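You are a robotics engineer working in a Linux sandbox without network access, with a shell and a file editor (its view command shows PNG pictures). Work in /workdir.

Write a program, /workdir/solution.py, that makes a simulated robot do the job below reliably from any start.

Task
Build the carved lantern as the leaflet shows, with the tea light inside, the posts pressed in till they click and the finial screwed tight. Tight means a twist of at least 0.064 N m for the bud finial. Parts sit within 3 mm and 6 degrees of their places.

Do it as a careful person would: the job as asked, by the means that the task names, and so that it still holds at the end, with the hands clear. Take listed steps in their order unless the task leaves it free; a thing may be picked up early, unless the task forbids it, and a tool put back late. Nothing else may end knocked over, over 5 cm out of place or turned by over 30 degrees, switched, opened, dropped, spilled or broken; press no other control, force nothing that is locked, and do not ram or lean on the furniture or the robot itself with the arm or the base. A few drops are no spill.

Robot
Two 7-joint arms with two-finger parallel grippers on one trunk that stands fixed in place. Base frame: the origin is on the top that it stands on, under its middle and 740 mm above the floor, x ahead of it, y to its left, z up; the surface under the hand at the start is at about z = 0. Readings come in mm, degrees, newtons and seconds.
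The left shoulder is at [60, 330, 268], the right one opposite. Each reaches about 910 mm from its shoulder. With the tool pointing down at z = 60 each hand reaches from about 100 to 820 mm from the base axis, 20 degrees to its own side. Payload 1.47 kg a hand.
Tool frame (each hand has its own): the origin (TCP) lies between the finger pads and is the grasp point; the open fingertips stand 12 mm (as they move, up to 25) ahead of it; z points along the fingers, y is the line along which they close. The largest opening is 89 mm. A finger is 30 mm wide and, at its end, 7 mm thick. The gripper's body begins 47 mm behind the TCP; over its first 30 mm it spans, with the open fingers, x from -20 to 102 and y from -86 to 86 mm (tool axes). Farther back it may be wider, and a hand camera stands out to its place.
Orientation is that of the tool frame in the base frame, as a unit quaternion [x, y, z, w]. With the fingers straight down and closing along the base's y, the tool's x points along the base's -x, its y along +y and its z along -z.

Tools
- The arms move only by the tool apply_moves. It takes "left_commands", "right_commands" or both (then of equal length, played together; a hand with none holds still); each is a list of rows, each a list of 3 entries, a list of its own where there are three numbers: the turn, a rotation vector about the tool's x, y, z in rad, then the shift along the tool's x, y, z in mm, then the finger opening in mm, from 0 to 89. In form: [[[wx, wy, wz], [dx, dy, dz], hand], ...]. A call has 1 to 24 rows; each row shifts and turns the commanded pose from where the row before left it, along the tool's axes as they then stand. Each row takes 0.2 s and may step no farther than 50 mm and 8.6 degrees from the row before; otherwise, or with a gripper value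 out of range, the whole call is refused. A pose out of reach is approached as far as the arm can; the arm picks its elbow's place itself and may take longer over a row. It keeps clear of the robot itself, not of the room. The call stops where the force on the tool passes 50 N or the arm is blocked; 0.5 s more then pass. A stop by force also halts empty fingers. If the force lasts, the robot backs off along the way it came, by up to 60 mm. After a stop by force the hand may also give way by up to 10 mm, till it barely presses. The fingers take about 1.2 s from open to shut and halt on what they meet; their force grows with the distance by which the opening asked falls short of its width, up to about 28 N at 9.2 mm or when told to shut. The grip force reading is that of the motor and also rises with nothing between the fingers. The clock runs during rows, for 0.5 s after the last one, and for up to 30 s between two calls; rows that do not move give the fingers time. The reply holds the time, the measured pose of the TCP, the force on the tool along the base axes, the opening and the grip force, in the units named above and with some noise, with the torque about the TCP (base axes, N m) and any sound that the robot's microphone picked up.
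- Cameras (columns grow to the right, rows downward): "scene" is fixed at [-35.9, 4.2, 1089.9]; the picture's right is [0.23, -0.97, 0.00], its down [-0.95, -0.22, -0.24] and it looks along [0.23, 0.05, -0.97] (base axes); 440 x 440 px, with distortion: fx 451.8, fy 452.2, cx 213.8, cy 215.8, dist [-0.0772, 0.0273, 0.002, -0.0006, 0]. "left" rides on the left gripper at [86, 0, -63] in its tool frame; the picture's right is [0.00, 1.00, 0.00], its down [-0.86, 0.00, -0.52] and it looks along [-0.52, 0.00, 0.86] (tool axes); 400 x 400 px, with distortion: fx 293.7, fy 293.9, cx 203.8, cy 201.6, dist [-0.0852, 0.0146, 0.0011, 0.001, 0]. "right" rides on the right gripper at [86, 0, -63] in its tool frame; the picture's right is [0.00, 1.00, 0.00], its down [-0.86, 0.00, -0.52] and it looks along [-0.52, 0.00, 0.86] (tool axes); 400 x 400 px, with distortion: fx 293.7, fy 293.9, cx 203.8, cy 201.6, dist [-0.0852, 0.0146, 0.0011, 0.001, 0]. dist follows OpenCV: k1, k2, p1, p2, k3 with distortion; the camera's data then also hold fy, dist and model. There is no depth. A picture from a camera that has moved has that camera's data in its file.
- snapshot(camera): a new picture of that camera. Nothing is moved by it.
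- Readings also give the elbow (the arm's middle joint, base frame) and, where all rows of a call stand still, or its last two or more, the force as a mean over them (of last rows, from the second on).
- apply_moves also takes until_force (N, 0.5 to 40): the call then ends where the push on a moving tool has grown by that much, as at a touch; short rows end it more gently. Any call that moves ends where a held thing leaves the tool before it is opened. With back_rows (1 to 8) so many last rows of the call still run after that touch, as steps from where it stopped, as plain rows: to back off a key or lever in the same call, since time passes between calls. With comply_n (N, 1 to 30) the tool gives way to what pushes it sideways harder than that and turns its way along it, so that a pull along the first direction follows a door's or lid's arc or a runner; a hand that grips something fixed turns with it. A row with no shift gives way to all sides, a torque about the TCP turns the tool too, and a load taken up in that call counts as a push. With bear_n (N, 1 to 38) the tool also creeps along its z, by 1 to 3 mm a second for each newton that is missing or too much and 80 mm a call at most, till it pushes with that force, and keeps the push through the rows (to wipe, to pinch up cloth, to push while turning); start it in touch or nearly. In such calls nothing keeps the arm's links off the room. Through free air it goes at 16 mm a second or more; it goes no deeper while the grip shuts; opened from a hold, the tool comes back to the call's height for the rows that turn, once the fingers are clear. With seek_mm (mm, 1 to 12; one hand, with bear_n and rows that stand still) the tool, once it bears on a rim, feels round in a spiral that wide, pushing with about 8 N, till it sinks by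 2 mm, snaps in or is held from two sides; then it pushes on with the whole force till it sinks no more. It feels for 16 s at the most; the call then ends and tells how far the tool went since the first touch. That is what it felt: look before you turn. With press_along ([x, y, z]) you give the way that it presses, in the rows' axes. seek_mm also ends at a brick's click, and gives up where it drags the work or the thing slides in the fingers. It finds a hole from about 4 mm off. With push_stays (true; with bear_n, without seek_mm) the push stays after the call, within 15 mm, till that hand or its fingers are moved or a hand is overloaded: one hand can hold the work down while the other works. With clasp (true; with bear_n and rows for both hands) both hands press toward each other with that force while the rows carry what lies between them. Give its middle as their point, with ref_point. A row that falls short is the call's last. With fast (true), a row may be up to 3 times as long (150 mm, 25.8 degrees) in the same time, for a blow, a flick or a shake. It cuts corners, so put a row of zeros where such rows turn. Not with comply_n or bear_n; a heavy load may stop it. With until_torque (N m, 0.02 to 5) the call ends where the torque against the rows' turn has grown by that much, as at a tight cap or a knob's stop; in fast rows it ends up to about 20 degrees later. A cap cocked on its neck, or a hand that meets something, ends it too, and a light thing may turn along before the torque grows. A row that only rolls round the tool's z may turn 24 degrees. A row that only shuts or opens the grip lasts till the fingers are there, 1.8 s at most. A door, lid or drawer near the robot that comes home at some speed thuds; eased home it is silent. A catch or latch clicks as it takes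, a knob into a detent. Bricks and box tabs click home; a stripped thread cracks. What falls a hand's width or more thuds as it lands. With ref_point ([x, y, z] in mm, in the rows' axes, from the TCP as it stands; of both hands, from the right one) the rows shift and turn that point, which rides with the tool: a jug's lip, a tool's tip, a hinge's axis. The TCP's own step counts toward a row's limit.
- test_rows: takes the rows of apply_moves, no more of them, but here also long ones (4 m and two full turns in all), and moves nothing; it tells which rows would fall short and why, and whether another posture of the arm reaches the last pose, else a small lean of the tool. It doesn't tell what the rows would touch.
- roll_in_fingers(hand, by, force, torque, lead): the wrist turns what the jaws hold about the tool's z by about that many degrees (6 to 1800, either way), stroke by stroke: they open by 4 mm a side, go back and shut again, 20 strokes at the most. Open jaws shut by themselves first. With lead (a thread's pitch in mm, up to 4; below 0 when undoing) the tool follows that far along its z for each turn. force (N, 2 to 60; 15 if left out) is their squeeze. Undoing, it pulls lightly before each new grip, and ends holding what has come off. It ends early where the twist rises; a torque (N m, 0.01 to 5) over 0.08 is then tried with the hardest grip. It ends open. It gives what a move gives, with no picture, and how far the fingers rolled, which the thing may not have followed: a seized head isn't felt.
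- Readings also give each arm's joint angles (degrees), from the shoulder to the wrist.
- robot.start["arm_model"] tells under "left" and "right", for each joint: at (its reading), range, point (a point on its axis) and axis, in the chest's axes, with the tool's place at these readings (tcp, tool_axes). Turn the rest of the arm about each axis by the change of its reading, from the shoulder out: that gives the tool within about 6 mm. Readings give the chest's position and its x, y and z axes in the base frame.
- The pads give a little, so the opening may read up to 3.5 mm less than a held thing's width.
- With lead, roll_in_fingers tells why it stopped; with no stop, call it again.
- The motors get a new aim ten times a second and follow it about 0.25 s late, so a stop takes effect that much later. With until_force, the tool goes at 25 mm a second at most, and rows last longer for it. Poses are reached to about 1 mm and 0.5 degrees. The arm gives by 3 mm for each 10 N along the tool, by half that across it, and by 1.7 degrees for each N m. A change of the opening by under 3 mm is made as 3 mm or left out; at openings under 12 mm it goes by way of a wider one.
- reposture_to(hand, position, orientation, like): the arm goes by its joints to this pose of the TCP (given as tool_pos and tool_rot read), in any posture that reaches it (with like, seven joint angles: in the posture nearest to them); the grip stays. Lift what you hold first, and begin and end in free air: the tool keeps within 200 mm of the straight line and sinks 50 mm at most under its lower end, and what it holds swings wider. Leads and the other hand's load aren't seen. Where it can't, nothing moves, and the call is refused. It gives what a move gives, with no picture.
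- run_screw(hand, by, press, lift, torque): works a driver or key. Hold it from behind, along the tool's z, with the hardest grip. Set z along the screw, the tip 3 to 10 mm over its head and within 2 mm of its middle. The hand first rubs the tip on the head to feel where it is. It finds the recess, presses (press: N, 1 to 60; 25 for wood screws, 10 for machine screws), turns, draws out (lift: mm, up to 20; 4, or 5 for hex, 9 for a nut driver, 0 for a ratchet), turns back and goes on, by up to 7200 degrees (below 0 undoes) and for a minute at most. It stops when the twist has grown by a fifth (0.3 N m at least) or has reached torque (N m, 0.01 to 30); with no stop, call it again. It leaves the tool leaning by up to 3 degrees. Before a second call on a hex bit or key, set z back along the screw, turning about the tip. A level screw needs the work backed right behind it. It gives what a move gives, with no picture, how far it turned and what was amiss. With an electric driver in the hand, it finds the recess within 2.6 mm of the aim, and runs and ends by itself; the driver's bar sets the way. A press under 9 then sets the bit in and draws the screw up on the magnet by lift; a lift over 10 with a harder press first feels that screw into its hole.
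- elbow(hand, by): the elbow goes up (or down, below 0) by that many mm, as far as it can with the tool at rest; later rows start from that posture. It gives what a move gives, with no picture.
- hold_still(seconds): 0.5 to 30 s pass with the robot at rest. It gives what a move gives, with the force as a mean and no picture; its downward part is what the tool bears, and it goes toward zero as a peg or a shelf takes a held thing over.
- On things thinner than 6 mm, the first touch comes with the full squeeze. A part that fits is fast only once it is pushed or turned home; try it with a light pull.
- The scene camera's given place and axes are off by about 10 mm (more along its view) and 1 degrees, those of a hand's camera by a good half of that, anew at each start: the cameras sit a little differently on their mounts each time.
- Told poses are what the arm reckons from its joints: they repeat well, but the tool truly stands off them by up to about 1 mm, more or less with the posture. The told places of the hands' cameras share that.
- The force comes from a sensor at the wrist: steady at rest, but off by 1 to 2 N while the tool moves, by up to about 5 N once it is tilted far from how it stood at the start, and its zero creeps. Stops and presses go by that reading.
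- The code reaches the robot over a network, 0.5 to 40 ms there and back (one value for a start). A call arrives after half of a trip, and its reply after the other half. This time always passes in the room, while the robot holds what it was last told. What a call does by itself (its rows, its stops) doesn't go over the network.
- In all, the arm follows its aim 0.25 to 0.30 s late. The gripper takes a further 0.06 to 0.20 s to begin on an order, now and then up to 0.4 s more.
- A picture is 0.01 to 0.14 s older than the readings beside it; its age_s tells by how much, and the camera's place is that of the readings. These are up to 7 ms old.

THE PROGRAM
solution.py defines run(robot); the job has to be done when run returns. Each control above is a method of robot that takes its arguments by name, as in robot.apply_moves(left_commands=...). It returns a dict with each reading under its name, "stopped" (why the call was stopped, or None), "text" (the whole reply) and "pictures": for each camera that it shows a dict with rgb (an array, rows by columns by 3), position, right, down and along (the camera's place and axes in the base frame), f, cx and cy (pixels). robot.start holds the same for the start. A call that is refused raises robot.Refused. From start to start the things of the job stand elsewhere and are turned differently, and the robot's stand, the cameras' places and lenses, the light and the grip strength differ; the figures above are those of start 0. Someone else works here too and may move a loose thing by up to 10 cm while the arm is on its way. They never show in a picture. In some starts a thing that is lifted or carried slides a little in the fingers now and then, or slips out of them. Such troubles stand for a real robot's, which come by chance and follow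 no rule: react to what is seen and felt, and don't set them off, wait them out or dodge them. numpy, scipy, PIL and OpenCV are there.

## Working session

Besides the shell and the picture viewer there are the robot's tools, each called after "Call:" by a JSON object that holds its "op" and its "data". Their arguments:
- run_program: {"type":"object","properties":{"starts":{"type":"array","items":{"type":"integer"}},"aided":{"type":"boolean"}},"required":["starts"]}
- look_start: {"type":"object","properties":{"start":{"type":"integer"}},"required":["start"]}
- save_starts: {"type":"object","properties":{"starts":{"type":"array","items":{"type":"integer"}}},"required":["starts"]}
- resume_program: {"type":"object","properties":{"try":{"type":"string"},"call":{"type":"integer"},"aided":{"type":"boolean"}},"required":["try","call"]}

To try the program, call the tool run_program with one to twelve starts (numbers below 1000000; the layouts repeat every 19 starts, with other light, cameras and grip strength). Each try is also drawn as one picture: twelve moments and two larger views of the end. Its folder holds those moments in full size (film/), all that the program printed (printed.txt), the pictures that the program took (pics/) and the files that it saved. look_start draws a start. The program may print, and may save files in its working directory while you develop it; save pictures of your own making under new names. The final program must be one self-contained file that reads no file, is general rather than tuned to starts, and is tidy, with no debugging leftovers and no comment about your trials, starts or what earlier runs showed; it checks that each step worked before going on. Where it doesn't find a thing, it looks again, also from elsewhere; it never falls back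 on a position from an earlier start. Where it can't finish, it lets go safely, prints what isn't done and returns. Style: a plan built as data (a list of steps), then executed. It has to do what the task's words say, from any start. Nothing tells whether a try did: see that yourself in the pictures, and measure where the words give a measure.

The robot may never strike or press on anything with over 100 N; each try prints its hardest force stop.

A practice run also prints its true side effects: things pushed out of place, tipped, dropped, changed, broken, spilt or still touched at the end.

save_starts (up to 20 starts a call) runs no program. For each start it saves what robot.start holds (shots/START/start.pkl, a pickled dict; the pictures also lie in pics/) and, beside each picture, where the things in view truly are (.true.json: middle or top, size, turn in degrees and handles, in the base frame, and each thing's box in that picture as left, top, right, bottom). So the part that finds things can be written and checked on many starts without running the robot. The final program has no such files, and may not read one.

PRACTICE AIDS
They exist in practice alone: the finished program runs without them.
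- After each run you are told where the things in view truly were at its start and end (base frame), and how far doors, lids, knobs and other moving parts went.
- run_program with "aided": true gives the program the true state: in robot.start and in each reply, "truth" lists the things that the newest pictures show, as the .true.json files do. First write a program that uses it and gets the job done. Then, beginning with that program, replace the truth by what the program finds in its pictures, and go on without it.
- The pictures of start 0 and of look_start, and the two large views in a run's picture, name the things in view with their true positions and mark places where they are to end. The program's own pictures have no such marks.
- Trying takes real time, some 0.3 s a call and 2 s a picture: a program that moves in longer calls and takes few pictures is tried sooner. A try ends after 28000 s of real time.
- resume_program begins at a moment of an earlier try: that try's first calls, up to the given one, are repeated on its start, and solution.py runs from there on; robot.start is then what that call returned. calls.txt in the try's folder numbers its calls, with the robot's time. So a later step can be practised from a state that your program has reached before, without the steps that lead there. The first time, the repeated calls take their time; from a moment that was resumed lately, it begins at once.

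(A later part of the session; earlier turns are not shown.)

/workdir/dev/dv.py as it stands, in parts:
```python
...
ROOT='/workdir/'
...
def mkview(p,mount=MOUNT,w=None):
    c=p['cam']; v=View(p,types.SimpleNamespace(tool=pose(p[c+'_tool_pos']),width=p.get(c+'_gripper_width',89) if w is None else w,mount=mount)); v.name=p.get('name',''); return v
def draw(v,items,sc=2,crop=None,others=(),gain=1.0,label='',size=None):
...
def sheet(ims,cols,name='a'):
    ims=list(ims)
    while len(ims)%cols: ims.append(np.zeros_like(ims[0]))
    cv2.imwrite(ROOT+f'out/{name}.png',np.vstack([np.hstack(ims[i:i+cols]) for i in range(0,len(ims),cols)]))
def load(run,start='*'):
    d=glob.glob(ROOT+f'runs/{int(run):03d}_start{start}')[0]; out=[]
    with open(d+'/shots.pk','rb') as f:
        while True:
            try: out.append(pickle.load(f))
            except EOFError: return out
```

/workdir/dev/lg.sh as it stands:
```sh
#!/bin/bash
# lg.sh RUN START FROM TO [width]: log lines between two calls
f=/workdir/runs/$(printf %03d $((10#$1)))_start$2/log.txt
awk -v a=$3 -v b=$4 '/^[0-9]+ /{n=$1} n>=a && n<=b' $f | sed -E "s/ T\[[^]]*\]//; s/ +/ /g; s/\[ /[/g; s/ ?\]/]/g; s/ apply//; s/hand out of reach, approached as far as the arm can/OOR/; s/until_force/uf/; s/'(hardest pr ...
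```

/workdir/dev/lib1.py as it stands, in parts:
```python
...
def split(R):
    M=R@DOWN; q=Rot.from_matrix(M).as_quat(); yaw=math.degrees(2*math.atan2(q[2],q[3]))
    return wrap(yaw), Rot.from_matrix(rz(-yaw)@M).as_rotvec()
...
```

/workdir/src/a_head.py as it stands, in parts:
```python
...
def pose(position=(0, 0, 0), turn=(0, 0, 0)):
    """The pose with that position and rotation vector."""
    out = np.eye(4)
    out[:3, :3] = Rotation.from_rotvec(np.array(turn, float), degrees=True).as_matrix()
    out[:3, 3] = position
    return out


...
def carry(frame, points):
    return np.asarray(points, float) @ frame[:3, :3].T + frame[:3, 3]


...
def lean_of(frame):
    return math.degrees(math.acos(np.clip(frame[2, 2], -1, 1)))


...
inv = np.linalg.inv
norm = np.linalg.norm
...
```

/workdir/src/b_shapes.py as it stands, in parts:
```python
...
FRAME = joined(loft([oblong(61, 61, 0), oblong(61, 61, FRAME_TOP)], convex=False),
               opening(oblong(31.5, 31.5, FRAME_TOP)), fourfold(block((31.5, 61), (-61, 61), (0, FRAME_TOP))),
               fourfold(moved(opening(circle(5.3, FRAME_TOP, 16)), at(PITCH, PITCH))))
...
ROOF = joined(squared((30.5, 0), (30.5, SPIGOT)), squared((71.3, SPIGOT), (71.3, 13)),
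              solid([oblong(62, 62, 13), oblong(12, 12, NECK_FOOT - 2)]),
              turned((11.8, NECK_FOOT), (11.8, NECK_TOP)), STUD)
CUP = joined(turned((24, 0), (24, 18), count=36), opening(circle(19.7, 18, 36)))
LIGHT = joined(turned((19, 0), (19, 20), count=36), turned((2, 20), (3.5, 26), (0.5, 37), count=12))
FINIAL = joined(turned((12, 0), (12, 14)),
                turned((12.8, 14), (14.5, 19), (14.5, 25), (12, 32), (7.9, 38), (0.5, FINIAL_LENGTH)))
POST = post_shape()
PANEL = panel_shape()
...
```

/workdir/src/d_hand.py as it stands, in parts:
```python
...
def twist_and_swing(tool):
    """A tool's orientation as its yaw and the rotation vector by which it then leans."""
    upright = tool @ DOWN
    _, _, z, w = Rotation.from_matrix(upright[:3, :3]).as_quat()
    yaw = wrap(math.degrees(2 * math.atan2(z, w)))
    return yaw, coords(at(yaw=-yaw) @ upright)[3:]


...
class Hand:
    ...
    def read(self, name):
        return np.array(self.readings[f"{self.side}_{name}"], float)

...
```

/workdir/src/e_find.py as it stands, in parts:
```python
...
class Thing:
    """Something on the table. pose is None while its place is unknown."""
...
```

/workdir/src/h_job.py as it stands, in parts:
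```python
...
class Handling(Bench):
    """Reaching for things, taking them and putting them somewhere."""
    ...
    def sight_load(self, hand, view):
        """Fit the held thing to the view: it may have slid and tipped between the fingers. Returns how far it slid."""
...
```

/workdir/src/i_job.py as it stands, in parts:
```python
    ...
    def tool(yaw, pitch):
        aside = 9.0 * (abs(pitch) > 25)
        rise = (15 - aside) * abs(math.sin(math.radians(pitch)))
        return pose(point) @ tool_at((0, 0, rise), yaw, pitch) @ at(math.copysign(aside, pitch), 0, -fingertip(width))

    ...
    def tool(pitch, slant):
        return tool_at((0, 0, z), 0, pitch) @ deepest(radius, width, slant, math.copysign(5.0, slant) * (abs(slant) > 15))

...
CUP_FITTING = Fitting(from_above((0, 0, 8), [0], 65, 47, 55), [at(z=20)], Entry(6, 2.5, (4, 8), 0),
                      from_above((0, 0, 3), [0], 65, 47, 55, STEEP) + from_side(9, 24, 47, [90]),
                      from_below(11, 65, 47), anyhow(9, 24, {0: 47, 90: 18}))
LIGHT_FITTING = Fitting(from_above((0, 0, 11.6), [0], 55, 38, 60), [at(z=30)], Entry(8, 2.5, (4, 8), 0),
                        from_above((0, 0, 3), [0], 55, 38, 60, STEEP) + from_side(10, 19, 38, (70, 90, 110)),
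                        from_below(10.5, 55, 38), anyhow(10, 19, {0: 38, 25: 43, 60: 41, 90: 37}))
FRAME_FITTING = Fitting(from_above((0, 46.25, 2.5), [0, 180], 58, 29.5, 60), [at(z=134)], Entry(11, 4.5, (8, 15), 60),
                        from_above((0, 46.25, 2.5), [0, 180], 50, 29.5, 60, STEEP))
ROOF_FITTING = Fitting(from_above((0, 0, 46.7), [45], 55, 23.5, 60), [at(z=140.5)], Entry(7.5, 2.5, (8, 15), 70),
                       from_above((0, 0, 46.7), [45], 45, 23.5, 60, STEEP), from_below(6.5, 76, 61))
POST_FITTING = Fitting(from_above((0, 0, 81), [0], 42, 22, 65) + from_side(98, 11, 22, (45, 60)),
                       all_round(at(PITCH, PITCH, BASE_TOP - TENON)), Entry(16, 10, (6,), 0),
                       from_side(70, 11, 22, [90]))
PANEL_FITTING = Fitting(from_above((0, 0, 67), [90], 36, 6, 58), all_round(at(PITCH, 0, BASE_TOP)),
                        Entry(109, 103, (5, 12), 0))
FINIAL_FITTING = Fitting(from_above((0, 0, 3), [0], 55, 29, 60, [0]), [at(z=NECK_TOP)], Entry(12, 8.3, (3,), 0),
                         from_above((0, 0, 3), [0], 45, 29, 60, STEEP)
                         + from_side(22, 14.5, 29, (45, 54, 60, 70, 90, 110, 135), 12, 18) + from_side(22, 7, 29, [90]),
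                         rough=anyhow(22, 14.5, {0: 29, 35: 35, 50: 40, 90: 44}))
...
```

```bash
cd /workdir/dev; ./lg.sh 33 107 458 472 200; echo; ./lg.sh 33 111 622 635 200; echo; ./lg.sh 33 118 531 544 200
```

```text
458 l [231.3 -138.4 121.] y90.1 [0. 0.16] F[0.1, 0.1, -0.1] w5.9 g27.1 J[67 13 3 120 -1 47 -19] el542 
459 l [286.5 7.2 279.2] y108.8 [0.09 0.07] F[0.1, 0.0, 0.1] w5.9 g27.3 J[60 -16 -5 125 -1 71 -15] el564 
460 l [291.4 42.5 278.9] y113.8 [0.03 0.16] F[0.0, -0.1, 0.2] w5.9 g27.1 J[58 -21 -6 130 -2 72 -13] el560 
461 l [290.9 42.9 269.5] y113.8 [0.03 0.16] F[0.0, 0.0, 0.3] w5.9 g27.1 J[58 -21 -6 131 -2 70 -13] el560 
462 snap left # 77
load follow [0.04 0.24 0.01 0.01 0.01 0.18] 0.77 64 | [1.3 0.31 7.04 0.03 -0.78 0.12] 0.88 84 
sight base follow [-0.02 0.1 -0. 0. 0. 0.03] 0.78 837 | [-0.03 0.12 -0. 0. 0. 0.05] 0.77 832 
463 l [290.3 45.4 252.1] y114.1 [0.04 3.3] F[0.1, 0.1, 0.1] w5.9 g26.9 J[57 -24 -6 137 -2 64 -14] el557 {'uf': 4} 
464 snap left # 78
load follow [-0. -0. -0.05 -0. 0. 0.] 0.85 83 | [-1.9 -0.01 -5.53 -0.03 2.05 -0.] 0.77 75 
sight base follow [-0.12 -0.03 -0. 0. 0. -0.03] 0.8 800 | [-0.15 -0.04 -0.01 0. 0. -0.04] 0.79 795 
465 l [290.3 45.2 252.2] y114.1 [0.04 3.3] F[0.2, -0.1, 0.1] w5.9 g27.5 J[57 -24 -6 137 -2 64 -14] el557 
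offer (0, 0)
466 l [291.1 45.8 247.4] y114.1 [0.04 3.3] F[0.2, -0.2, 0.1] w5.9 g27.6 J[57 -24 -6 137 -2 63 -14] el558 {'uf': 4} 
467 l [291. 46.3 236.4] y114.1 [0.04 3.3] F[0.0, 0.0, 0.6] w5.9 g26.7 J[57 -23 -6 139 -2 61 -14] el558 {'uf': 3} 
468 l [290.9 46.5 235.4] y114.1 [0.04 3.3] F[0.0, 0.0, 0.1] w5.9 g26.9 J[57 -23 -6 139 -2 61 -14] el558 {'uf': 5} ['TOUCH']
469 l [290.9 46.1 227.5] y114.0 [-0.15 3.6] F[1.3, 0.0, 0.5] w5.9 g26.8 J[57 -23 -6 140 -2 59 -14] el558 {'uf': 12} ['TOUCH']
470 l [289.9 46.1 254.9] y114.1 [0.1 3.21] F[0.1, -0.1, 0.0] w5.9 g27.2 J[56 -24 -5 136 -1 64 -14] el557 
! c470 s21 slide the fourth panel: the panel jams
plan panel left 1.02 load [64. 19. -0. 115. -1. 45. -24.]
471 l [283.2 -137.7 296.8] y90.5 [0.34 3.4] F[0.0, 0.0, 0.0] w5.9 g26.7 J[62 5 2 100 2 72 -26] el555 
472 l [283.4 -137.2 173.1] y90.5 [0.18 3.24] F[0.1, 0.0, 0.3] w5.9 g26.8 J[61 10 3 114 2 52 -26] el547 

622 r [225.1 -206.2 282.8] y-107.7 [-0.22 -14.92] F[-0.5, -0.1, -0.1] w6.1 g27.0 J[32 -44 9 143 -2 94 -34] el514 
623 r [224.7 -205.5 272.8] y-107.6 [-0.08 -14.89] F[-0.3, 0.3, -0.2] w6.1 g27.1 J[32 -44 9 144 -2 92 -34] el514 
624 snap right # 88
load follow [-0.11 0.26 -0.12 -0.05 -0.05 0.06] 0.79 78 | [0.73 0.38 -2.88 0.01 0.91 0.19] 0.83 85 
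sight base follow [1.07 0.26 0.01 0. 0. 0.19] 0.73 720 | [1.3 0.15 -0. 0. 0. 0.35] 0.75 742 
625 r [228.7 -199.5 241.7] y-107.2 [-0.05 -18.7] F[-0.4, -0.1, -0.1] w6.1 g27.2 J[32 -39 12 147 -2 88 -32] el527 {'uf': 4} 
626 snap right # 89
load follow [-0.03 -0.01 -0. 0.02 -0.01 -0.01] 0.93 84 | [2.65 0.07 0.6 0.06 -2.28 -0.01] 0.91 83 
sight base follow [0.2 -0.19 0.02 0. 0. 0.13] 0.72 686 | [0.26 -0.28 0.01 0. 0. 0.2] 0.72 693 
627 r [228.7 -199.6 241.9] y-107.1 [-0.16 -18.62] F[-0.3, -0.1, -0.2] w6.1 g27.1 J[32 -39 12 147 -2 88 -32] el527 
offer (0, 0)
628 r [228.5 -200.2 237.4] y-107.2 [-0.05 -18.7] F[-0.2, 0.2, -0.2] w6.1 g27.1 J[32 -39 12 147 -2 87 -32] el527 {'uf': 4} 
629 r [228.6 -200.1 229.6] y-107.2 [-0.05 -18.7] F[-0.5, -0.3, 0.7] w6.1 g27.2 J[32 -39 12 148 -2 86 -32] el528 {'uf': 3} ['TOUCH']
630 snap right # 90
load follow [-0. 0.01 -0.01 0.01 0.01 -0.03] 0.81 73 | [1.65 0.03 -2.99 0.02 -5.75 0.02] 0.76 67 
631 r [228.5 -200.4 225.2] y-107.2 [-0.05 -18.7] F[-0.2, -0.1, -0.2] w6.1 g28.0 J[32 -39 12 149 -2 85 -32] el528 {'bear_n': 5, 'press_along': [0.31, 0.00, 0.94]} 
632 r [228.5 -201.9 195.8] y-107.1 [-0.16 -18.62] F[-0.6, -0.7, -1.6] w6.1 g27.4 J[32 -38 12 153 -2 80 -31] el530 {'uf': 5} ['TOUCH']
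633 r [228.6 -201.5 186.9] y-107.3 [-0.18 -18.3] F[-0.7, -0.9, -1.5] w6.1 g27.0 J[32 -38 12 155 -2 78 -31] el532 {'uf': 12} ['TOUCH']
634 r [228.8 -200.9 245.6] y-107.4 [-0.25 -18.81] F[-0.1, 0.0, -0.5] w6.1 g27.6 J[32 -40 12 146 -2 89 -32] el527 
! c634 s21 slide the fourth panel: the panel jams
plan panel right 2.24 load [-22. -20. -0. 160. 19. 47. 54.]
635 r [277. -243.4 287.4] y-156.3 [-0.47 -18.48] F[-0.1, 0.1, -0.2] w6.1 g27.1 J[15 -32 6 135 2 96 -5] el544 

531 l [282.3 -137.6 120.6] y90.0 [0.16 -0.] F[0.2, 0.4, -0.3] w5.9 g27.7 J[59 16 6 115 -2 49 -24] el534 
532 l [343.5 -17.5 278.9] y103.0 [-0.09 -0.07] F[0.8, 0.2, -0.1] w5.9 g27.4 J[49 -6 2 115 0 71 -26] el565 
533 l [351.6 12.5 278.6] y106.3 [0.02 0.16] F[0.0, 0.3, -0.2] w5.9 g27.4 J[47 -9 0 118 0 70 -26] el566 
534 l [352.9 12.1 269.1] y106.3 [0.02 0.16] F[0.1, 0.3, 0.2] w5.9 g26.4 J[47 -9 0 120 0 69 -26] el566 
535 snap left # 85
load follow [0.08 0.38 0.02 0.02 0.01 0.15] 0.68 64 | [3.62 0.28 7.92 -0.01 -2.63 0.15] 0.73 71 
sight base follow [0.08 0.19 0.01 0. 0. -0.08] 0.81 861 | [0.1 0.2 0.01 0. 0. -0.12] 0.82 864 
536 l [352.3 17.1 245.5] y105.9 [0.08 3.51] F[0.2, 0.3, 0.0] w5.9 g27.2 J[47 -11 0 126 2 61 -29] el566 {'uf': 4} 
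537 snap left # 86
load follow [-0.01 -0.01 -0.01 -0.01 0. -0.] 0.86 92 | [-0.69 0.04 -7.97 0.01 1.94 0.01] 0.79 84 
sight base follow [-0.03 -0.07 -0. 0. 0. 0.] 0.8 814 | [-0.04 -0.07 -0. 0. 0. -0.] 0.8 811 
538 l [352. 17. 245.4] y105.9 [0.15 3.42] F[0.2, 0.2, 0.0] w5.9 g27.1 J[47 -11 0 126 2 62 -29] el566 
offer (0, 0)
539 l [352. 17. 240.6] y105.9 [0.15 3.42] F[0.0, 0.2, 0.2] w5.9 g27.0 J[47 -10 0 127 2 61 -29] el566 {'uf': 4} 
540 l [351.5 16.9 229.9] y105.9 [0.15 3.42] F[-0.1, 0.5, 0.3] w5.9 g27.1 J[47 -10 0 128 2 59 -29] el566 {'uf': 3} 
541 l [351.6 17.4 222.] y105.9 [0.15 3.42] F[0.0, 1.0, 1.0] w5.9 g27.3 J[46 -10 0 129 2 58 -29] el566 {'uf': 5} ['TOUCH']
542 l [352. 16.9 221.3] y105.9 [0.13 3.83] F[0.2, 0.7, 0.3] w5.9 g27.1 J[46 -10 0 130 2 57 -29] el566 {'uf': 12} ['TOUCH']
543 l [351.5 17.6 248.9] y105.9 [-0.01 3.44] F[-0.1, 0.4, -0.2] w5.9 g27.2 J[46 -11 0 126 2 62 -29] el566 
! c543 s21 slide the fourth panel: the panel jams
plan panel left 0.85 load [70. 16. -0. 120. -1. 44. -18.]
544 l [230.5 -135.6 290.8] y89.9 [0.24 3.81] F[-0.1, 0.7, 0.0] w5.9 g27.1 J[56 0 13 107 2 69 -21] el561 
```

```bash
cd /workdir/dev; ./lg.sh 33 114 646 654 260; ./lg.sh 33 114 762 780 260; python3 st.py 33
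```

```text
646 r [401.9 -6.3 358.9] y-154.8 [-43.04 0.] F[-0.7, -0.5, -3.8] w62.3 g27.3 J[-61 -24 70 109 62 98 -23] el543 
647 r [400. 0.5 360.9] y-135.6 [0.04 0.11] F[-0.3, -0.6, -2.3] w62.3 g27.4 J[-60 -39 74 93 38 97 -29] el504 
648 elbow r [399.5 -0. 360.7] y-135.6 [-0.11 0.04] F[0.0, -0.5, -1.8] w62.3 g27.6 J[-43 -7 82 96 7 85 -6] el560 {'by': 300} ['right OOR: row 1']
649 r [399.6 -0.1 361.] y-135.7 [-0.11 0.04] F[0.1, -0.6, -1.8] w62.3 g27.5 J[-43 -7 82 96 7 85 -6] el560 
650 repos r [399.6 -0.9 359.5] y-135.7 [-0.11 0.04] F[-0.1, -0.1, -1.9] w62.3 g27.4 J[28 -1 16 96 0 85 0] el562 {like: [44.71, -0.53, -0.0, 95.84, 0.33, 84.68, -2.99]} 
651 r [400.5 -0.4 359.8] y-135.7 [-0.11 0.04] F[-0.1, -0.1, -2.0] w62.3 g27.5 J[28 -1 16 96 0 85 0] el562 
652 r [430.5 -118.2 334.7] y-150.3 [-0.24 -3.14] F[0.0, -0.8, 0.2] w13.3 g1.4 J[20 -8 9 107 1 84 -1] el565 ['heard: thud', 'stopped in row 5 (right hand): the held thing left the tool; the commanded pose is now the measured one']
TOPPLE FAILED 652 the roof slipped out of the fingers
653 r [416.4 -57.8 353.] y-167.6 [-52.32 -1.24] F[-0.6, -0.7, -1.2] w0.0 g20.9 J[16 -12 -3 122 53 78 -15] el566 
! c653 s24 put the roof on the fr: the roof slipped out of the fingers
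654 snap right # 97
762 snap right # 113
load follow [0.02 0.04 -0.02 -0.02 -0.11 0.05] 0.58 108 | [-1.02 0.02 0.94 -0.05 -0.57 0.1] 0.66 123 SHIFT
763 l [-22.6 829.3 335.1] y-67.0 [12.78 -12.65] F[0.3, -0.3, -0.4] w54.7 g0.1 J[-113 15 8 80 12 96 8] el537 
764 l [264.4 751.1 342.8] y-86.1 [27.43 -27.3] F[0.2, -0.2, 0.2] w54.7 g0.2 J[-96 12 17 89 30 100 15] el545 
765 l [434.1 537.5 350.1] y-105.8 [42.1 -41.9] F[0.3, -0.8, 0.6] w54.7 g0.1 J[-82 2 26 109 50 100 13] el559 
766 l [447.5 287.1 355.9] y-125.2 [56.54 -56.35] F[-0.4, -1.4, 0.6] w54.7 g0.0 J[-70 -11 36 131 72 108 6] el564 
767 l [397.8 180.2 359.9] y-134.5 [63.61 -63.96] F[-0.4, -1.2, 0.2] w54.7 g0.0 J[-60 -18 38 143 83 115 3] el560 
768 l [398.2 180.4 360.1] y-134.7 [63.61 -63.79] F[-0.5, -1.4, 0.5] w54.7 g0.1 J[-60 -18 38 142 82 115 3] el560 
769 l [398.9 105.8 359.6] y-134.7 [63.55 -63.89] F[-0.6, -1.3, 0.3] w54.7 g0.0 J[-55 -24 44 146 95 111 6] el550 
770 l [399.2 70.5 359.9] y-134.7 [63.7 -63.81] F[-0.5, -1.3, 0.4] w54.7 g0.0 J[-51 -26 47 146 101 107 8] el546 {'uf': 4} 
771 l [399.5 70.6 360.2] y-134.8 [64.12 -63.66] F[0.1, -1.0, 1.5] w23.6 g27.9 J[-51 -26 47 147 101 107 7] el546 
772 r [407.6 -19. 360.6] y-135.1 [-89.93 -0.05] F[-0.5, -1.0, -0.4] w76.0 g0.1 J[159 -26 -140 102 61 106 -32] el514 
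773 r [430.3 -46.5 359.8] y-134.8 [-89.94 -0.45] F[-0.2, -0.9, -0.6] w76.0 g0.0 J[152 -32 -134 97 55 107 -29] el496 ['the right wrist leant on something, up to 36 N', 'stopped in row 3 (right hand): the arm was blocked (hand on something outside); the commande
774 r [408. -19.2 360.8] y-135.3 [-90.02 -0.4] F[-0.5, -0.6, -0.2] w76.0 g0.1 J[152 -29 -131 102 57 103 -30] el507 ['the right wrist leant on something, up to 5 N', ]
! c774 s24 put the roof on the fr: the right arm has met something
775 r [522.9 -227.3 354.] y-164.7 [-74.27 -0.21] F[-21.1, 11.9, -3.1] w76.0 g0.2 J[134 -20 -144 98 54 102 -30] el528 []
776 hold_ r [522.8 -227.5 353.9] y-164.7 [-74.28 -0.34] F[-21.9, 12.0, -3.5] w76.0 g0.1 J[134 -20 -144 98 53 102 -30] el528 {'seconds': 0.5} []
777 r [503.7 -178.5 355.3] y-159.4 [-77.93 0.18] F[0.0, 0.0, -1.5] w76.0 g0.2 J[137 -20 -142 101 56 102 -31] el529 []
778 r [503.7 -178.5 355.4] y-159.4 [-77.93 0.18] F[0.0, -0.2, -1.6] w76.0 g0.0 J[137 -20 -142 101 56 102 -31] el530 []
779 hold_ r [503.7 -178.5 355.4] y-159.4 [-77.93 0.18] F[-0.1, 0.0, -1.6] w76.0 g0.0 J[137 -20 -142 101 56 102 -31] el530 {'seconds': 0.5} []
780 r [492. -168.8 356.5] y-157.5 [-78.45 -0.22] F[-0.4, -0.1, -1.7] w76.0 g0.1 J[137 -19 -140 102 56 103 -31] el531 []
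unwind refused
033_start107 slides s4c223[-0.2  3.4  0.4]@0.82 s15c360[ 1.7  1.  -0.3]@0.99 s21c462[ 1.4 17.9 -3.1]@0.89 s24c575[-0.5  0.3  2.1]@0.69 s25c688[ 0.8  3.5 -0. ]@0.77 | lowfit | reoffers {'21': 3} | rise -0.1 -0.5 1.2 0.3 0.8 0.8 0.5 1.4 1.2 1.8 0.2 -0.0
033_start108 slides s7c947[0.  2.4 0.2]@0.81 s17c1084[-0.1 24.3  0.6]@0.98 s21c1140[-1.4 16.8 -0.3]@0.89 s23c1175[0.1 4.7 0.2]@0.87 | lowfit | reoffers {} | rise 0.1 0.5 0.8 0.6 0.6 1.3 3.1 1.2 1.4 0.0 -0.6
033_start109 slides s4c220[-0.  12.9  0.3]@0.82 s15c354[ 2.1  1.6 -0.2]@0.98 s19c441[ 2.1 -1.2  0.2]@0.94 s23c505[-0.2  5.9 -0.2]@0.8 s24c526[-0.9  6.8  2.2]@0.86 s24c582[ 2.  -0.7 -1.7]@0.76 s24c622[ 1.1  7.9 -1.4]@0.84 | lowfit s1c138@0.55 s2c165@0.51 | reoffers {} | rise -0.1 0.7 0.5 0.3 0.8 0.7 1.0 0.4 1.4 0.6 0.2 -0.6
033_start110 slides | lowfit | reoffers {} | rise -0.0 0.4 0.5 1.1 0.4 1.0 1.3 1.3 1.3 1.2 0.4 -0.1
033_start111 slides s15c535[-3.2  5.5  2.7]@0.91 s17c565[-2.   4.7  2.2]@0.96 s19c594[-1.   2.8  2.2]@0.99 s21c624[-4.4  6.3  3.6]@0.96 s21c639[-3.7 24.2  0.1]@0.84 s21c661[-5.6  6.9  9.2]@0.6 s21c663[-1.4 -4.2  2. ]@0.78 s21c667[-0.2 -7.4  1.1]@0.94 s23c702[0.4 2.4 0.1]@0.8 s24c805[ 0.9  1.9 -1.5]@0.76 s25c866[-0.8  2.6  0. ]@0.69 | lowfit s1c126@0.58 s2c303@0.52 s2c305@0.59 s24c844@0.54 s24c848@0.54 | reoffers {'21': 4} | rise 0.4 0.2 0.6 1.1 1.3 1.0 0.4 0.2 0.5 1.0 -0.1 -0.6
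033_start112 slides s15c359[ 3.3 -1.7 -0.5]@0.96 s19c417[ 2.1 -1.3 -0.2]@0.9 s24c546[-1.7  0.   4.4]@0.79 s24c632[-0.7  0.6  1.9]@0.8 | lowfit s1c129@0.57 s2c174@0.53 s24c604@0.59 | reoffers {} | rise -0.0 0.5 0.8 0.7 0.8 0.4 1.3 2.0 1.3 1.1 0.2 -0.6
033_start113 slides s1c138[ 2.  -0.8 -0. ]@0.59 s2c290[-0.5 -2.3 -0. ]@0.66 s17c511[ 1.6  0.8 -0.2]@1.0 s24c723[ 2.  -0.9 -1.4]@0.82 s24c754[ 1.3 -2.6 -1.1]@0.55 | lowfit s2c259@0.59 s2c296@0.59 | reoffers {} | rise 0.7 0.5 0.9 0.9 1.9 0.6 0.8 0.6 0.8 1.9 0.2 -0.6
033_start114 slides s3c212[-1.9  0.2  0. ]@0.44 s10c386[-0.7  3.5  0.4]@0.85 s21c572[ 1.2 18.8 -0. ]@0.94 s24c626[-2.1  0.2  4.9]@0.55 s24c797[-3.6 -1.2  8.7]@0.59 | lowfit s2c179@0.55 s24c801@0.49 s25c832@0.57 s25c834@0.56 | reoffers {} | rise -0.2 -0.2 0.8 0.9 0.9 0.7 1.6 1.6 0.7 1.3 0.2 0.2
033_start115 slides s24c786[-0.9  2.2  0.2]@0.48 | lowfit s3c227@0.14 | reoffers {} | rise -0.1 -0.1 1.3 0.9 0.5 1.1 0.8 1.0 0.4 0.7 -0.0 -0.3
033_start116 slides s24c522[-2.8  0.5  7. ]@0.78 s24c608[-2.   1.8  4.8]@0.63 | lowfit | reoffers {} | rise 0.3 -0.1 1.1 0.9 0.7 0.8 1.4 1.2 0.3 0.8 0.3 -0.5
033_start117 slides s15c354[ 3.  -1.5 -0.2]@0.98 s19c425[0.9 1.9 0.7]@0.96 s24c532[-0.6  0.4  2.5]@0.79 | lowfit s1c141@0.57 s1c143@0.59 s1c147@0.53 s2c172@0.56 s24c584@0.54 | reoffers {} | rise 0.1 0.5 0.2 0.8 0.7 1.0 1.4 1.0 1.6 1.6 0.4 -0.2
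033_start118 slides s3c276[-2.1  1.2 -0. ]@0.6 s15c429[ 3.3 -2.2  0. ]@0.93 s21c535[ 3.7 12.  -3.6]@0.84 s24c640[-4.8  0.6 12.2]@0.78 s24c724[-3.7  7.   6.5]@0.55 | lowfit s1c138@0.56 s1c140@0.57 s1c144@0.56 s2c250@0.54 | reoffers {'21': 3} | rise -0.0 0.5 0.9 0.9 0.8 1.1 1.6 0.9 1.1 1.9 0.3 -0.5
```

```bash
cd /workdir/dev; cat dv.py | head -60; grep -A6 -E "^462 snap" ../runs/033_start107/log.txt | cut -c1-150;  grep -A6 -E "^535 snap" ../runs/033_start118/log.txt | cut -c1-150; grep -A6 -E "^624 snap" ../runs/033_start111/log.txt | cut -c1-150
```

```text
import types, sys, glob, pickle, json, os, time
ROOT='/workdir/'
for f in sorted(glob.glob(ROOT+'src/*.py')): exec(compile(open(f).read(),f,'exec'),globals())
np.set_printoptions(precision=2,suppress=True,linewidth=200)
def mkview(p,mount=MOUNT,w=None):
    c=p['cam']; v=View(p,types.SimpleNamespace(tool=pose(p[c+'_tool_pos']),width=p.get(c+'_gripper_width',89) if w is None else w,mount=mount)); v.name=p.get('name',''); return v
def draw(v,items,sc=2,crop=None,others=(),gain=1.0,label='',size=None):
    im=np.clip(v.rgb[:,:,::-1]*gain,0,255).astype(np.uint8); x0=y0=0
    tr=[]
    for shape,T in items:
        e=v.visible(shape,T,others)
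        if len(e): px,n=v.traces(e,T); g,c=v.nearest_edges(px,n,1.5); tr.append((px,(np.abs(g)<0.8)&(c>0.08)))
    if crop and tr:
        a=np.vstack([t[0] for t in tr]); c=(a.min(0)+a.max(0))/2; h=int(min(200,(a.max(0)-a.min(0)).max()/2+12))
        x0,y0=np.clip((c-h).astype(int),0,400-2*h); im=im[y0:y0+2*h,x0:x0+2*h]; sc=crop/(2*h)
    im=cv2.resize(im,(crop or int(400*sc),)*2,interpolation=cv2.INTER_CUBIC)
    if crop and not tr: sc=crop/400
    for px,ok in tr:
        for q,o in zip((px-(x0,y0)+0.5)*sc-0.5,ok): cv2.circle(im,tuple(int(t) for t in np.rint(q)),1,(0,255,0) if o else (255,80,0),-1)
    im=im[::-1,::-1].copy(); cv2.putText(im,label or getattr(v,'name',''),(3,14),0,0.45,(0,255,255),1); return im
def sheet(ims,cols,name='a'):
    ims=list(ims)
    while len(ims)%cols: ims.append(np.zeros_like(ims[0]))
    cv2.imwrite(ROOT+f'out/{name}.png',np.vstack([np.hstack(ims[i:i+cols]) for i in range(0,len(ims),cols)]))
def load(run,start='*'):
    d=glob.glob(ROOT+f'runs/{int(run):03d}_start{start}')[0]; out=[]
    with open(d+'/shots.pk','rb') as f:
        while True:
            try: out.append(pickle.load(f))
            except EOFError: return out
462 snap left # 77
load   follow [0.04 0.24 0.01 0.01 0.01 0.18] 0.77 64 | [ 1.3   0.31  7.04  0.03 -0.78  0.12] 0.88 84 
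   slide 13.0 [ 1.38  0.25 17.94  0.16 -3.07  0.27] 0.89 87
   slide 26.0 [ 1.38  0.25 17.94  0.16 -3.07  0.27] 0.89 87
   slide 39.0 [ 3.07  0.16 45.58 -0.18 -9.62  0.19] 0.74 48
sight base   follow [-0.02  0.1  -0.    0.    0.    0.03] 0.78 837 | [-0.03  0.12 -0.    0.    0.    0.05] 0.77 832 
463 t719.0 apply l [290.3  45.4 252.1] y114.1 [0.04 3.3 ] F[0.1, 0.1, 0.1] T[-0.01, 0.01, 0.01] w5.9 g26.9 J[ 57 -24  -6 137  -2  64 -14] el557 {'unti
535 snap left # 85
load   follow [0.08 0.38 0.02 0.02 0.01 0.15] 0.68 64 | [ 3.62  0.28  7.92 -0.01 -2.63  0.15] 0.73 71 
   slide 13.0 [ 3.72  0.68 11.96  0.19 -3.57 -0.27] 0.84 90
   slide 26.0 [ 4.29  0.13 28.93 -0.23 -7.48  0.36] 0.57 52
   slide 39.0 [ 4.53  0.14 35.7   0.46 -9.    0.43] 0.75 53
sight base   follow [ 0.08  0.19  0.01  0.    0.   -0.08] 0.81 861 | [ 0.1   0.2   0.01  0.    0.   -0.12] 0.82 864 
536 t861.8 apply l [352.3  17.1 245.5] y105.9 [0.08 3.51] F[0.2, 0.3, 0.0] T[-0.05, 0.03, -0.01] w5.9 g27.2 J[ 47 -11   0 126   2  61 -29] el566 {'unt
624 snap right # 88
load   follow [-0.11  0.26 -0.12 -0.05 -0.05  0.06] 0.79 78 | [ 0.73  0.38 -2.88  0.01  0.91  0.19] 0.83 85 
   slide 13.0 [-4.38 -0.07  6.31 -0.27  3.57 -0.02] 0.96 86
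   slide 26.0 [-1.22  0.18 16.47 -0.   -1.14 -0.58] 0.68 63
   slide 39.0 [-4.71 -1.02 46.31 -0.87 -3.8  -0.13] 0.72 68
sight base   follow [1.07 0.26 0.01 0.   0.   0.19] 0.73 720 | [ 1.3   0.15 -0.    0.    0.    0.35] 0.75 742 
625 t1042.6 apply r [ 228.7 -199.5  241.7] y-107.2 [ -0.05 -18.7 ] F[-0.4, -0.1, -0.1] T[0.03, -0.06, 0.02] w6.1 g27.2 J[ 32 -39  12 147  -2  88 -32] 
```

```bash
cd /workdir/dev; python3 - <<'EOF'
from dv import *
ims=[]
for st,k,ch in ((107,77,(1.38,.25,17.94,.16,-3.07,.27)),(118,85,(3.72,.68,11.96,.19,-3.57,-.27)),(111,88,(-4.38,-.07,6.31,-.27,3.57,0))):
    p=load(33,st)[k]; v=mkview(p,p['mount']); 
    print([ (q['centre'],q['tilt']) for q in p['truth'] if 'panel' in q['name']], v.tool[:3,3], twist_and_swing(v.tool))
    g=min(PANEL_FITTING.grips,key=lambda g:abs(lean_of(v.tool@inv(g.pose))))
    for c in ((0,)*6,ch):
        ims.append(draw(v,[(PANEL,v.tool@pose(c[:3],c[3:])@inv(g.pose))],sc=1.5,gain=1.2))
sheet(ims[::2]+ims[1::2],3)
EOF
```

```text
[([291.0, 42.0, 226.0], 1), ([230.0, 67.0, 79.0], 0), ([268.0, -17.0, 79.0], 0), ([208.0, 6.0, 79.0], 0)] [290.9  42.9 269.5] (113.88487053661834, array([ 0.01,  0.06, -0.  ]))
[([296.0, 44.0, 79.0], 0), ([354.0, 10.0, 231.0], 0), ([321.0, -45.0, 79.0], 0), ([265.0, -14.0, 79.0], 0)] [352.9  12.1 269.1] (106.22542480308732, array([0.02, 0.06, 0.  ]))
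[([223.0, -211.0, 230.0], 0), ([255.0, -270.0, 79.0], 0), ([313.0, -240.0, 79.0], 0), ([282.0, -182.0, 79.0], 0)] [ 224.7 -205.5  272.8] (-107.63513287974467, array([ -0.13, -14.99,  -0.  ]))
```

View /workdir/out/a.png

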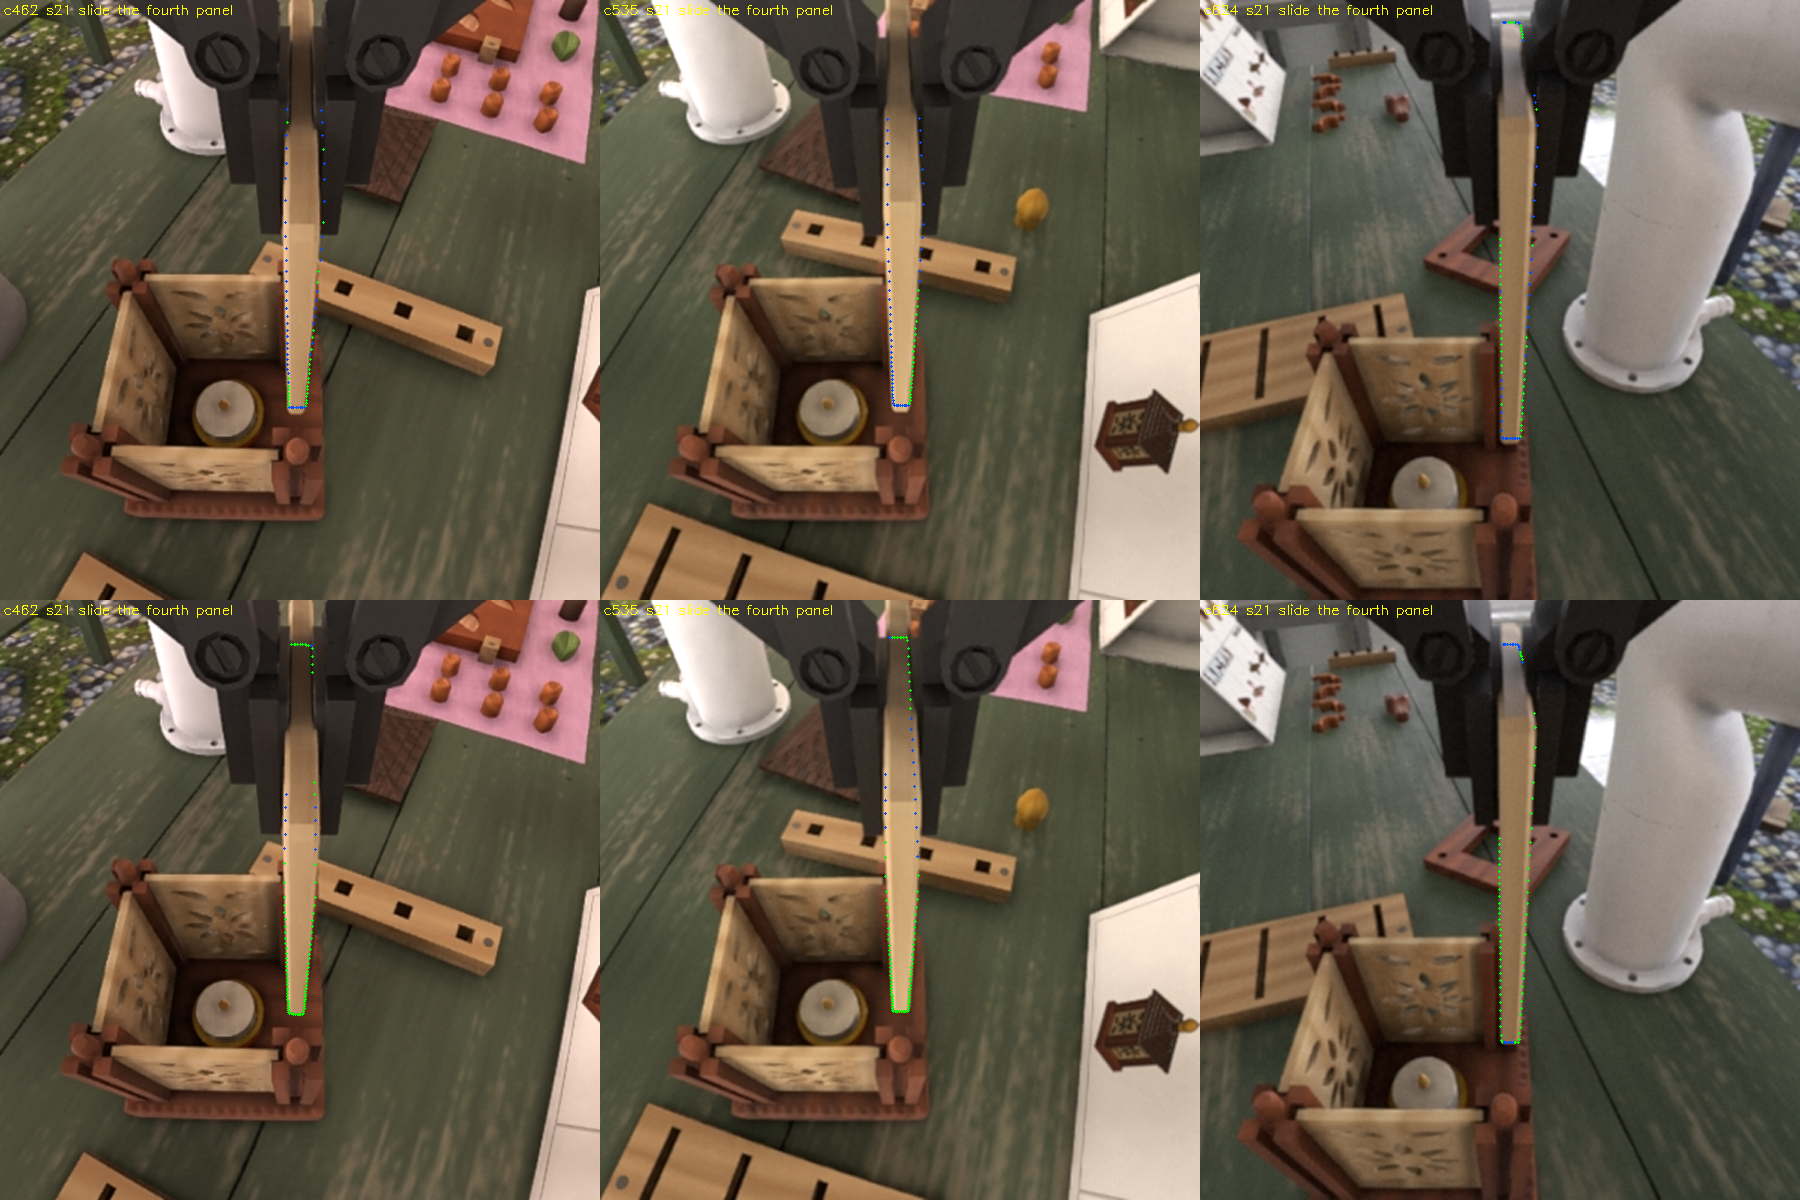

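```bash
cd /workdir/dev; cat > pn.py <<'EOF'
from dv import *
import re
ev=[]
for run in (29,30,32,33):
  for d in sorted(glob.glob(ROOT+f'runs/{run:03d}_start*')):
    st=d.split('start')[-1]; S=load(run,st); L=open(d+'/log.txt').read().splitlines(); seen=set()
    for i,l in enumerate(L):
        m=re.match(r'(\d+) snap \w+ # (\d+)',l)
        if m and L[i+1].startswith('load'):
            p=S[int(m[2])]; step=p['name'].split()[1]
            if 'panel' not in p['name'] or step in seen or not p['truth']: continue
            seen.add(step); v=mkview(p,p['mount'])
            tr=[q for q in p['truth'] if 'panel' in q['name'] and q['centre'][2]>150]
            if not tr: continue
            g=min(PANEL_FITTING.grips,key=lambda g:abs(lean_of(v.tool@inv(g.pose))))
            nom=v.tool@inv(g.pose); off=carry(inv(nom),tr[0]['centre'])-(0,0,53)
            ev.append(dict(run=run,st=st,step=step,p=p,grip=PANEL_FITTING.grips.index(g) if 0 else [k for k,h in enumerate(PANEL_FITTING.grips) if h is g][0],off=off,tilt=tr[0]['tilt'],lean=lean_of(nom)))
pickle.dump(ev,open(ROOT+'out/pn.pk','wb'))
o=np.array([e['off'] for e in ev]); print(len(ev),o.mean(0),o.std(0),np.bincount([e['tilt'] for e in ev]))
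for e in ev:
    if abs(e['off'][2])>2 or e['tilt']>1 or abs(e['off'][1])>2.2: print(e['run'],e['st'],e['step'],e['grip'],e['off'].round(1),e['tilt'],round(e['lean'],1))
EOF
python3 pn.py
```

```text
189 [-0.03 -1.03 -0.68] [0.38 0.9  2.99] [182   7]
29 25 s15 0 [-0.2 -0.4 -4. ] 0 0.4
29 25 s16 0 [ 0.3 -2.3 -0.2] 0 0.3
29 29 s17 0 [ 0.5 -1.8 -4.4] 1 0.5
29 31 s16 0 [-0.2 -2.3 -0.2] 0 0.3
29 38 s15 0 [-0.3 -2.3 -0.2] 0 0.1
29 42 s16 0 [ 0.3 -2.4  1.2] 0 0.2
29 54 s15 0 [  0.1  -1.3 -11.4] 1 0.1
29 54 s16 0 [ 0.2 -2.3  0.3] 0 0.3
30 58 s18 0 [-0.5 -1.3 -6.9] 0 0.3
30 60 s17 0 [ 0.  -2.5 -0.5] 0 0.3
30 61 s16 0 [-0.1 -0.7 -3.6] 0 0.2
30 61 s18 0 [-0.9 -2.4 -2.2] 0 0.2
30 66 s16 0 [ 0.2 -2.2 -0.4] 0 0.1
30 69 s17 0 [ -0.6  -0.7 -15.9] 0 0.3
30 75 s15 0 [ 0.2 -2.4 -0.2] 0 0.2
32 100 s21 0 [-0.4 -1.9 -7.3] 1 0.1
32 104 s15 0 [ 0.2 -3.1 -0.7] 0 0.3
32 105 s15 0 [ 0.1 -0.5 -5.9] 1 0.1
32 96 s15 0 [-0.3 -1.5 -5.1] 0 0.0
32 97 s21 0 [-0.3 -2.4  0.6] 0 0.1
32 99 s21 0 [-0.6 -3.6 -0.4] 0 0.3
33 107 s21 0 [-0.3 -0.8 -4.6] 1 0.1
33 108 s17 0 [ -0.8   1.  -25.2] 1 0.2
33 108 s21 0 [ 0.2 -1.7 -4.4] 0 0.1
33 109 s15 0 [ 0.1 -0.3 -2.6] 0 0.2
33 111 s19 0 [-0.5 -2.7 -0.2] 0 0.2
33 114 s21 0 [  0.2  -1.2 -21.1] 0 0.3
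33 115 s21 0 [-0.1 -2.6  0.1] 0 0.2
33 118 s19 0 [-0.7 -2.3  0.2] 0 0.2
33 118 s21 0 [ 0.5 -2.3  0.8] 0 0.1
```

```bash
cd /workdir/dev; cat > pn.py <<'EOF'
from dv import *
import re
KIND={'panel':(PANEL,PANEL_FITTING,180,53),'post':(POST,POST_FITTING,90,67.5),'frame':(FRAME,FRAME_FITTING,90,7),'roof':(ROOF,ROOF_FITTING,90,38.5),'cup':(CUP,CUP_FITTING,0,9),'light':(LIGHT,LIGHT_FITTING,0,18.5),'finial':(FINIAL,FINIAL_FITTING,0,22.5)}
if __name__=='__main__':
 ev=[]
 for run in (29,30,32,33):
  for d in sorted(glob.glob(ROOT+f'runs/{run:03d}_start*')):
    st=d.split('start')[-1]; S=load(run,st); L=open(d+'/log.txt').read().splitlines(); seen=set()
    for i,l in enumerate(L):
        m=re.match(r'(\d+) snap \w+ # (\d+)',l)
        if m and L[i+1].startswith('load'):
            p=S[int(m[2])]; step=p['name'].split()[1]; txt=p['name']
            kind='panel' if 'slide' in txt else 'cup' if 'the cup' in txt else 'light' if 'tea' in txt else 'frame' if 'top frame' in txt else 'roof' if 'roof' in txt else 'finial' if 'screw' in txt else 'post' if 'put the' in txt else None
            if not kind or step in seen or not p['truth'] or (run>31 and kind in('roof','light')): continue
            seen.add(step); v=mkview(p,p['mount']); sh,F,sym,mid=KIND[kind]
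            tr=[q for q in p['truth'] if kind in q['name'] and 'leaflet' not in q['name']]
            if not tr: continue
            q=min(tr,key=lambda q:norm(q['centre']-v.tool[:3,3]))
            k=min(range(len(F.grips)),key=lambda k:lean_of(v.tool@inv(F.grips[k].pose))+0.2*norm(carry(v.tool@inv(F.grips[k].pose),(0,0,mid))-q['centre']))
            nom=v.tool@inv(F.grips[k].pose); off=carry(inv(nom),q['centre'])-(0,0,mid)
            if norm(off)<45 and lean_of(nom)<6: ev.append(dict(run=run,st=st,step=step,p=p,kind=kind,grip=k,off=off,tilt=q['tilt'],centre=np.array(q['centre'])))
 pickle.dump(ev,open(ROOT+'out/pn.pk','wb'))
 for kind in KIND:
    E=[e for e in ev if e['kind']==kind]; o=np.array([e['off'] for e in E]); print(kind,len(E),o.mean(0),o.std(0),np.bincount([e['tilt'] for e in E]),np.sort(o[:,2])[:6])
EOF
python3 pn.py
cat > pn2.py <<'EOF'
import os; os.environ['OPENBLAS_NUM_THREADS']='1'
from pn import *
import io,contextlib
ev=pickle.load(open(ROOT+'out/pn.pk','rb'))
for kind in sys.argv[1:]:
    sh,F,sym,mid=KIND[kind]; R=[]; t0=time.time()
    for n,e in enumerate(ev):
        if e['kind']!=kind: continue
        v=mkview(e['p'],e['p']['mount']); h=v.hand; h.load=Thing(kind,sh,None,sym); h.held=inv(F.grips[e['grip']].pose)
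        with contextlib.redirect_stdout(io.StringIO()): Handling.sight_load(None,h,v)
        T=v.tool@h.held; err=carry(inv(T),e['centre'])-(0,0,mid); foot=T[:3,3]-(e['centre']-(0,0,mid))
        R.append((*err,lean_of(T),norm(foot[:2])))
        if abs(err[2])>3 or lean_of(T)>1.5 or norm(foot[:2])>2.2: print('  ',n,e['run'],e['st'],e['step'],e['grip'],'true',e['off'].round(1),'err',np.round(R[-1],1))
    R=np.array(R); print(kind,len(R),'mean',R.mean(0),'std',R.std(0),f'{(time.time()-t0)/len(R):.2f}s',flush=True)
EOF
(python3 pn2.py panel cup light > /tmp/p1.txt & python3 pn2.py post frame roof finial > /tmp/p2.txt; wait); cat /tmp/p1.txt /tmp/p2.txt
```

```text
panel 189 [-0.03 -1.03 -0.68] [0.38 0.9  2.99] [182   7] [-25.24 -21.13 -15.93 -11.43  -7.34  -6.94]
post 192 [-0.1   0.05 -0.97] [0.67 0.39 3.11] [173  18   1] [-23.4 -16.  -14.3 -14.2 -14.2 -14.2]
frame 45 [ 0.02 -0.23 -0.54] [0.68 0.46 1.75] [38  6  0  0  0  0  0  0  0  0  0  0  0  0  0  0  0  0  0  0  0  0  0  1] [-7.87 -5.82 -4.55 -3.28 -2.71 -1.33]
roof 20 [-0.08 -0.17  0.11] [0.47 0.63 1.21] [19  0  0  0  0  0  0  0  0  0  0  0  0  0  0  0  0  0  0  0  0  0  0  0  0  0  1] [-4.48 -0.78 -0.69 -0.48 -0.39 -0.08]
cup 48 [ 0.07 -0.02 -0.2 ] [0.66 0.45 0.5 ] [46  2] [-1.2 -1.1 -0.9 -0.9 -0.8 -0.8]
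light 24 [-0.32  0.07 -0.25] [0.62 0.44 0.59] [24] [-2.4 -1.2 -0.6 -0.6 -0.5 -0.5]
finial 43 [-0.11  0.01 -1.8 ] [0.83 0.43 2.85] [41  2] [-10.7   -6.89  -6.79  -6.39  -6.19  -6.1 ]
   68 29 31 s16 0 true [-0.2 -2.3 -0.2] err [-0.  -0.6 -0.4  1.5  0.8]
   180 30 60 s17 0 true [ 0.  -2.5 -0.5] err [ 0.2 -2.3 -0.5  0.3  2.3]
   217 30 64 s15 0 true [-0.7  0.  -0.3] err [-0.6  1.7 -0.   0.5  2.2]
   357 32 105 s15 0 true [ 0.1 -0.5 -5.9] err [ 0.2  2.1 -2.3  1.9  0.5]
   380 32 95 s17 0 true [-0.4 -1.3 -1.1] err [-0.5  2.3 -3.5  0.8  1.7]
   390 32 96 s15 0 true [-0.3 -1.5 -5.1] err [-0.3  2.  -4.4  0.7  1.4]
   437 33 107 s21 0 true [-0.3 -0.8 -4.6] err [-0.1 -0.7 13.3  3.1  4.3]
   478 33 111 s15 0 true [ 0. -2. -0.] err [ 0.2 -1.7  2.   2.1  0.4]
   479 33 111 s17 0 true [-0.1 -2.1  0.5] err [ 0.1 -3.  10.1  0.5  2.5]
   481 33 111 s21 1 true [-0.1 -0.7 -0.9] err [-0.1 -4.   4.6  3.7  0.3]
   557 33 118 s19 0 true [-0.7 -2.3  0.2] err [-0.2 -1.4 10.8  2.2  3.9]
   558 33 118 s21 0 true [ 0.5 -2.3  0.8] err [ 1.1 -0.5 11.1  2.6  3.6]
panel 189 mean [ 0.05 -0.04  0.18  0.48  1.01] std [0.42 1.05 2.   0.49 0.62] 0.33s
cup 48 mean [ 0.02 -0.11 -0.28  0.18  0.67] std [0.59 0.44 0.43 0.1  0.33] 0.04s
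light 24 mean [-0.07  0.01 -0.52  0.18  0.66] std [0.55 0.46 0.54 0.11 0.3 ] 0.04s
   411 32 98 s13 0 true [-0.  -0.5 -8.5] err [ 0.  -0.5  0.2  2.4  2.9]
post 192 mean [-0.01 -0.03 -0.21  0.28  0.72] std [0.57 0.41 0.4  0.24 0.43] 0.58s
   46 29 29 s19 4 true [ 1.1 -1.  -2.7] err [-5.1 -1.  -8.4 17.5  4.5]
frame 45 mean [ 0.04 -0.12 -0.11  0.78  0.77] std [0.94 0.52 1.32 2.53 0.66] 0.22s
   146 29 54 s20 0 true [ 0.8  1.1 -4.5] err [-4.4 -4.  -3.8 17.9 16.3]
roof 20 mean [-0.32 -0.54 -0.43  1.16  1.46] std [1.02 0.92 0.85 3.84 3.43] 0.64s
finial 43 mean [ 0.24 -0.11 -0.52  0.21  0.7 ] std [0.62 0.43 0.42 0.08 0.41] 0.06s
```

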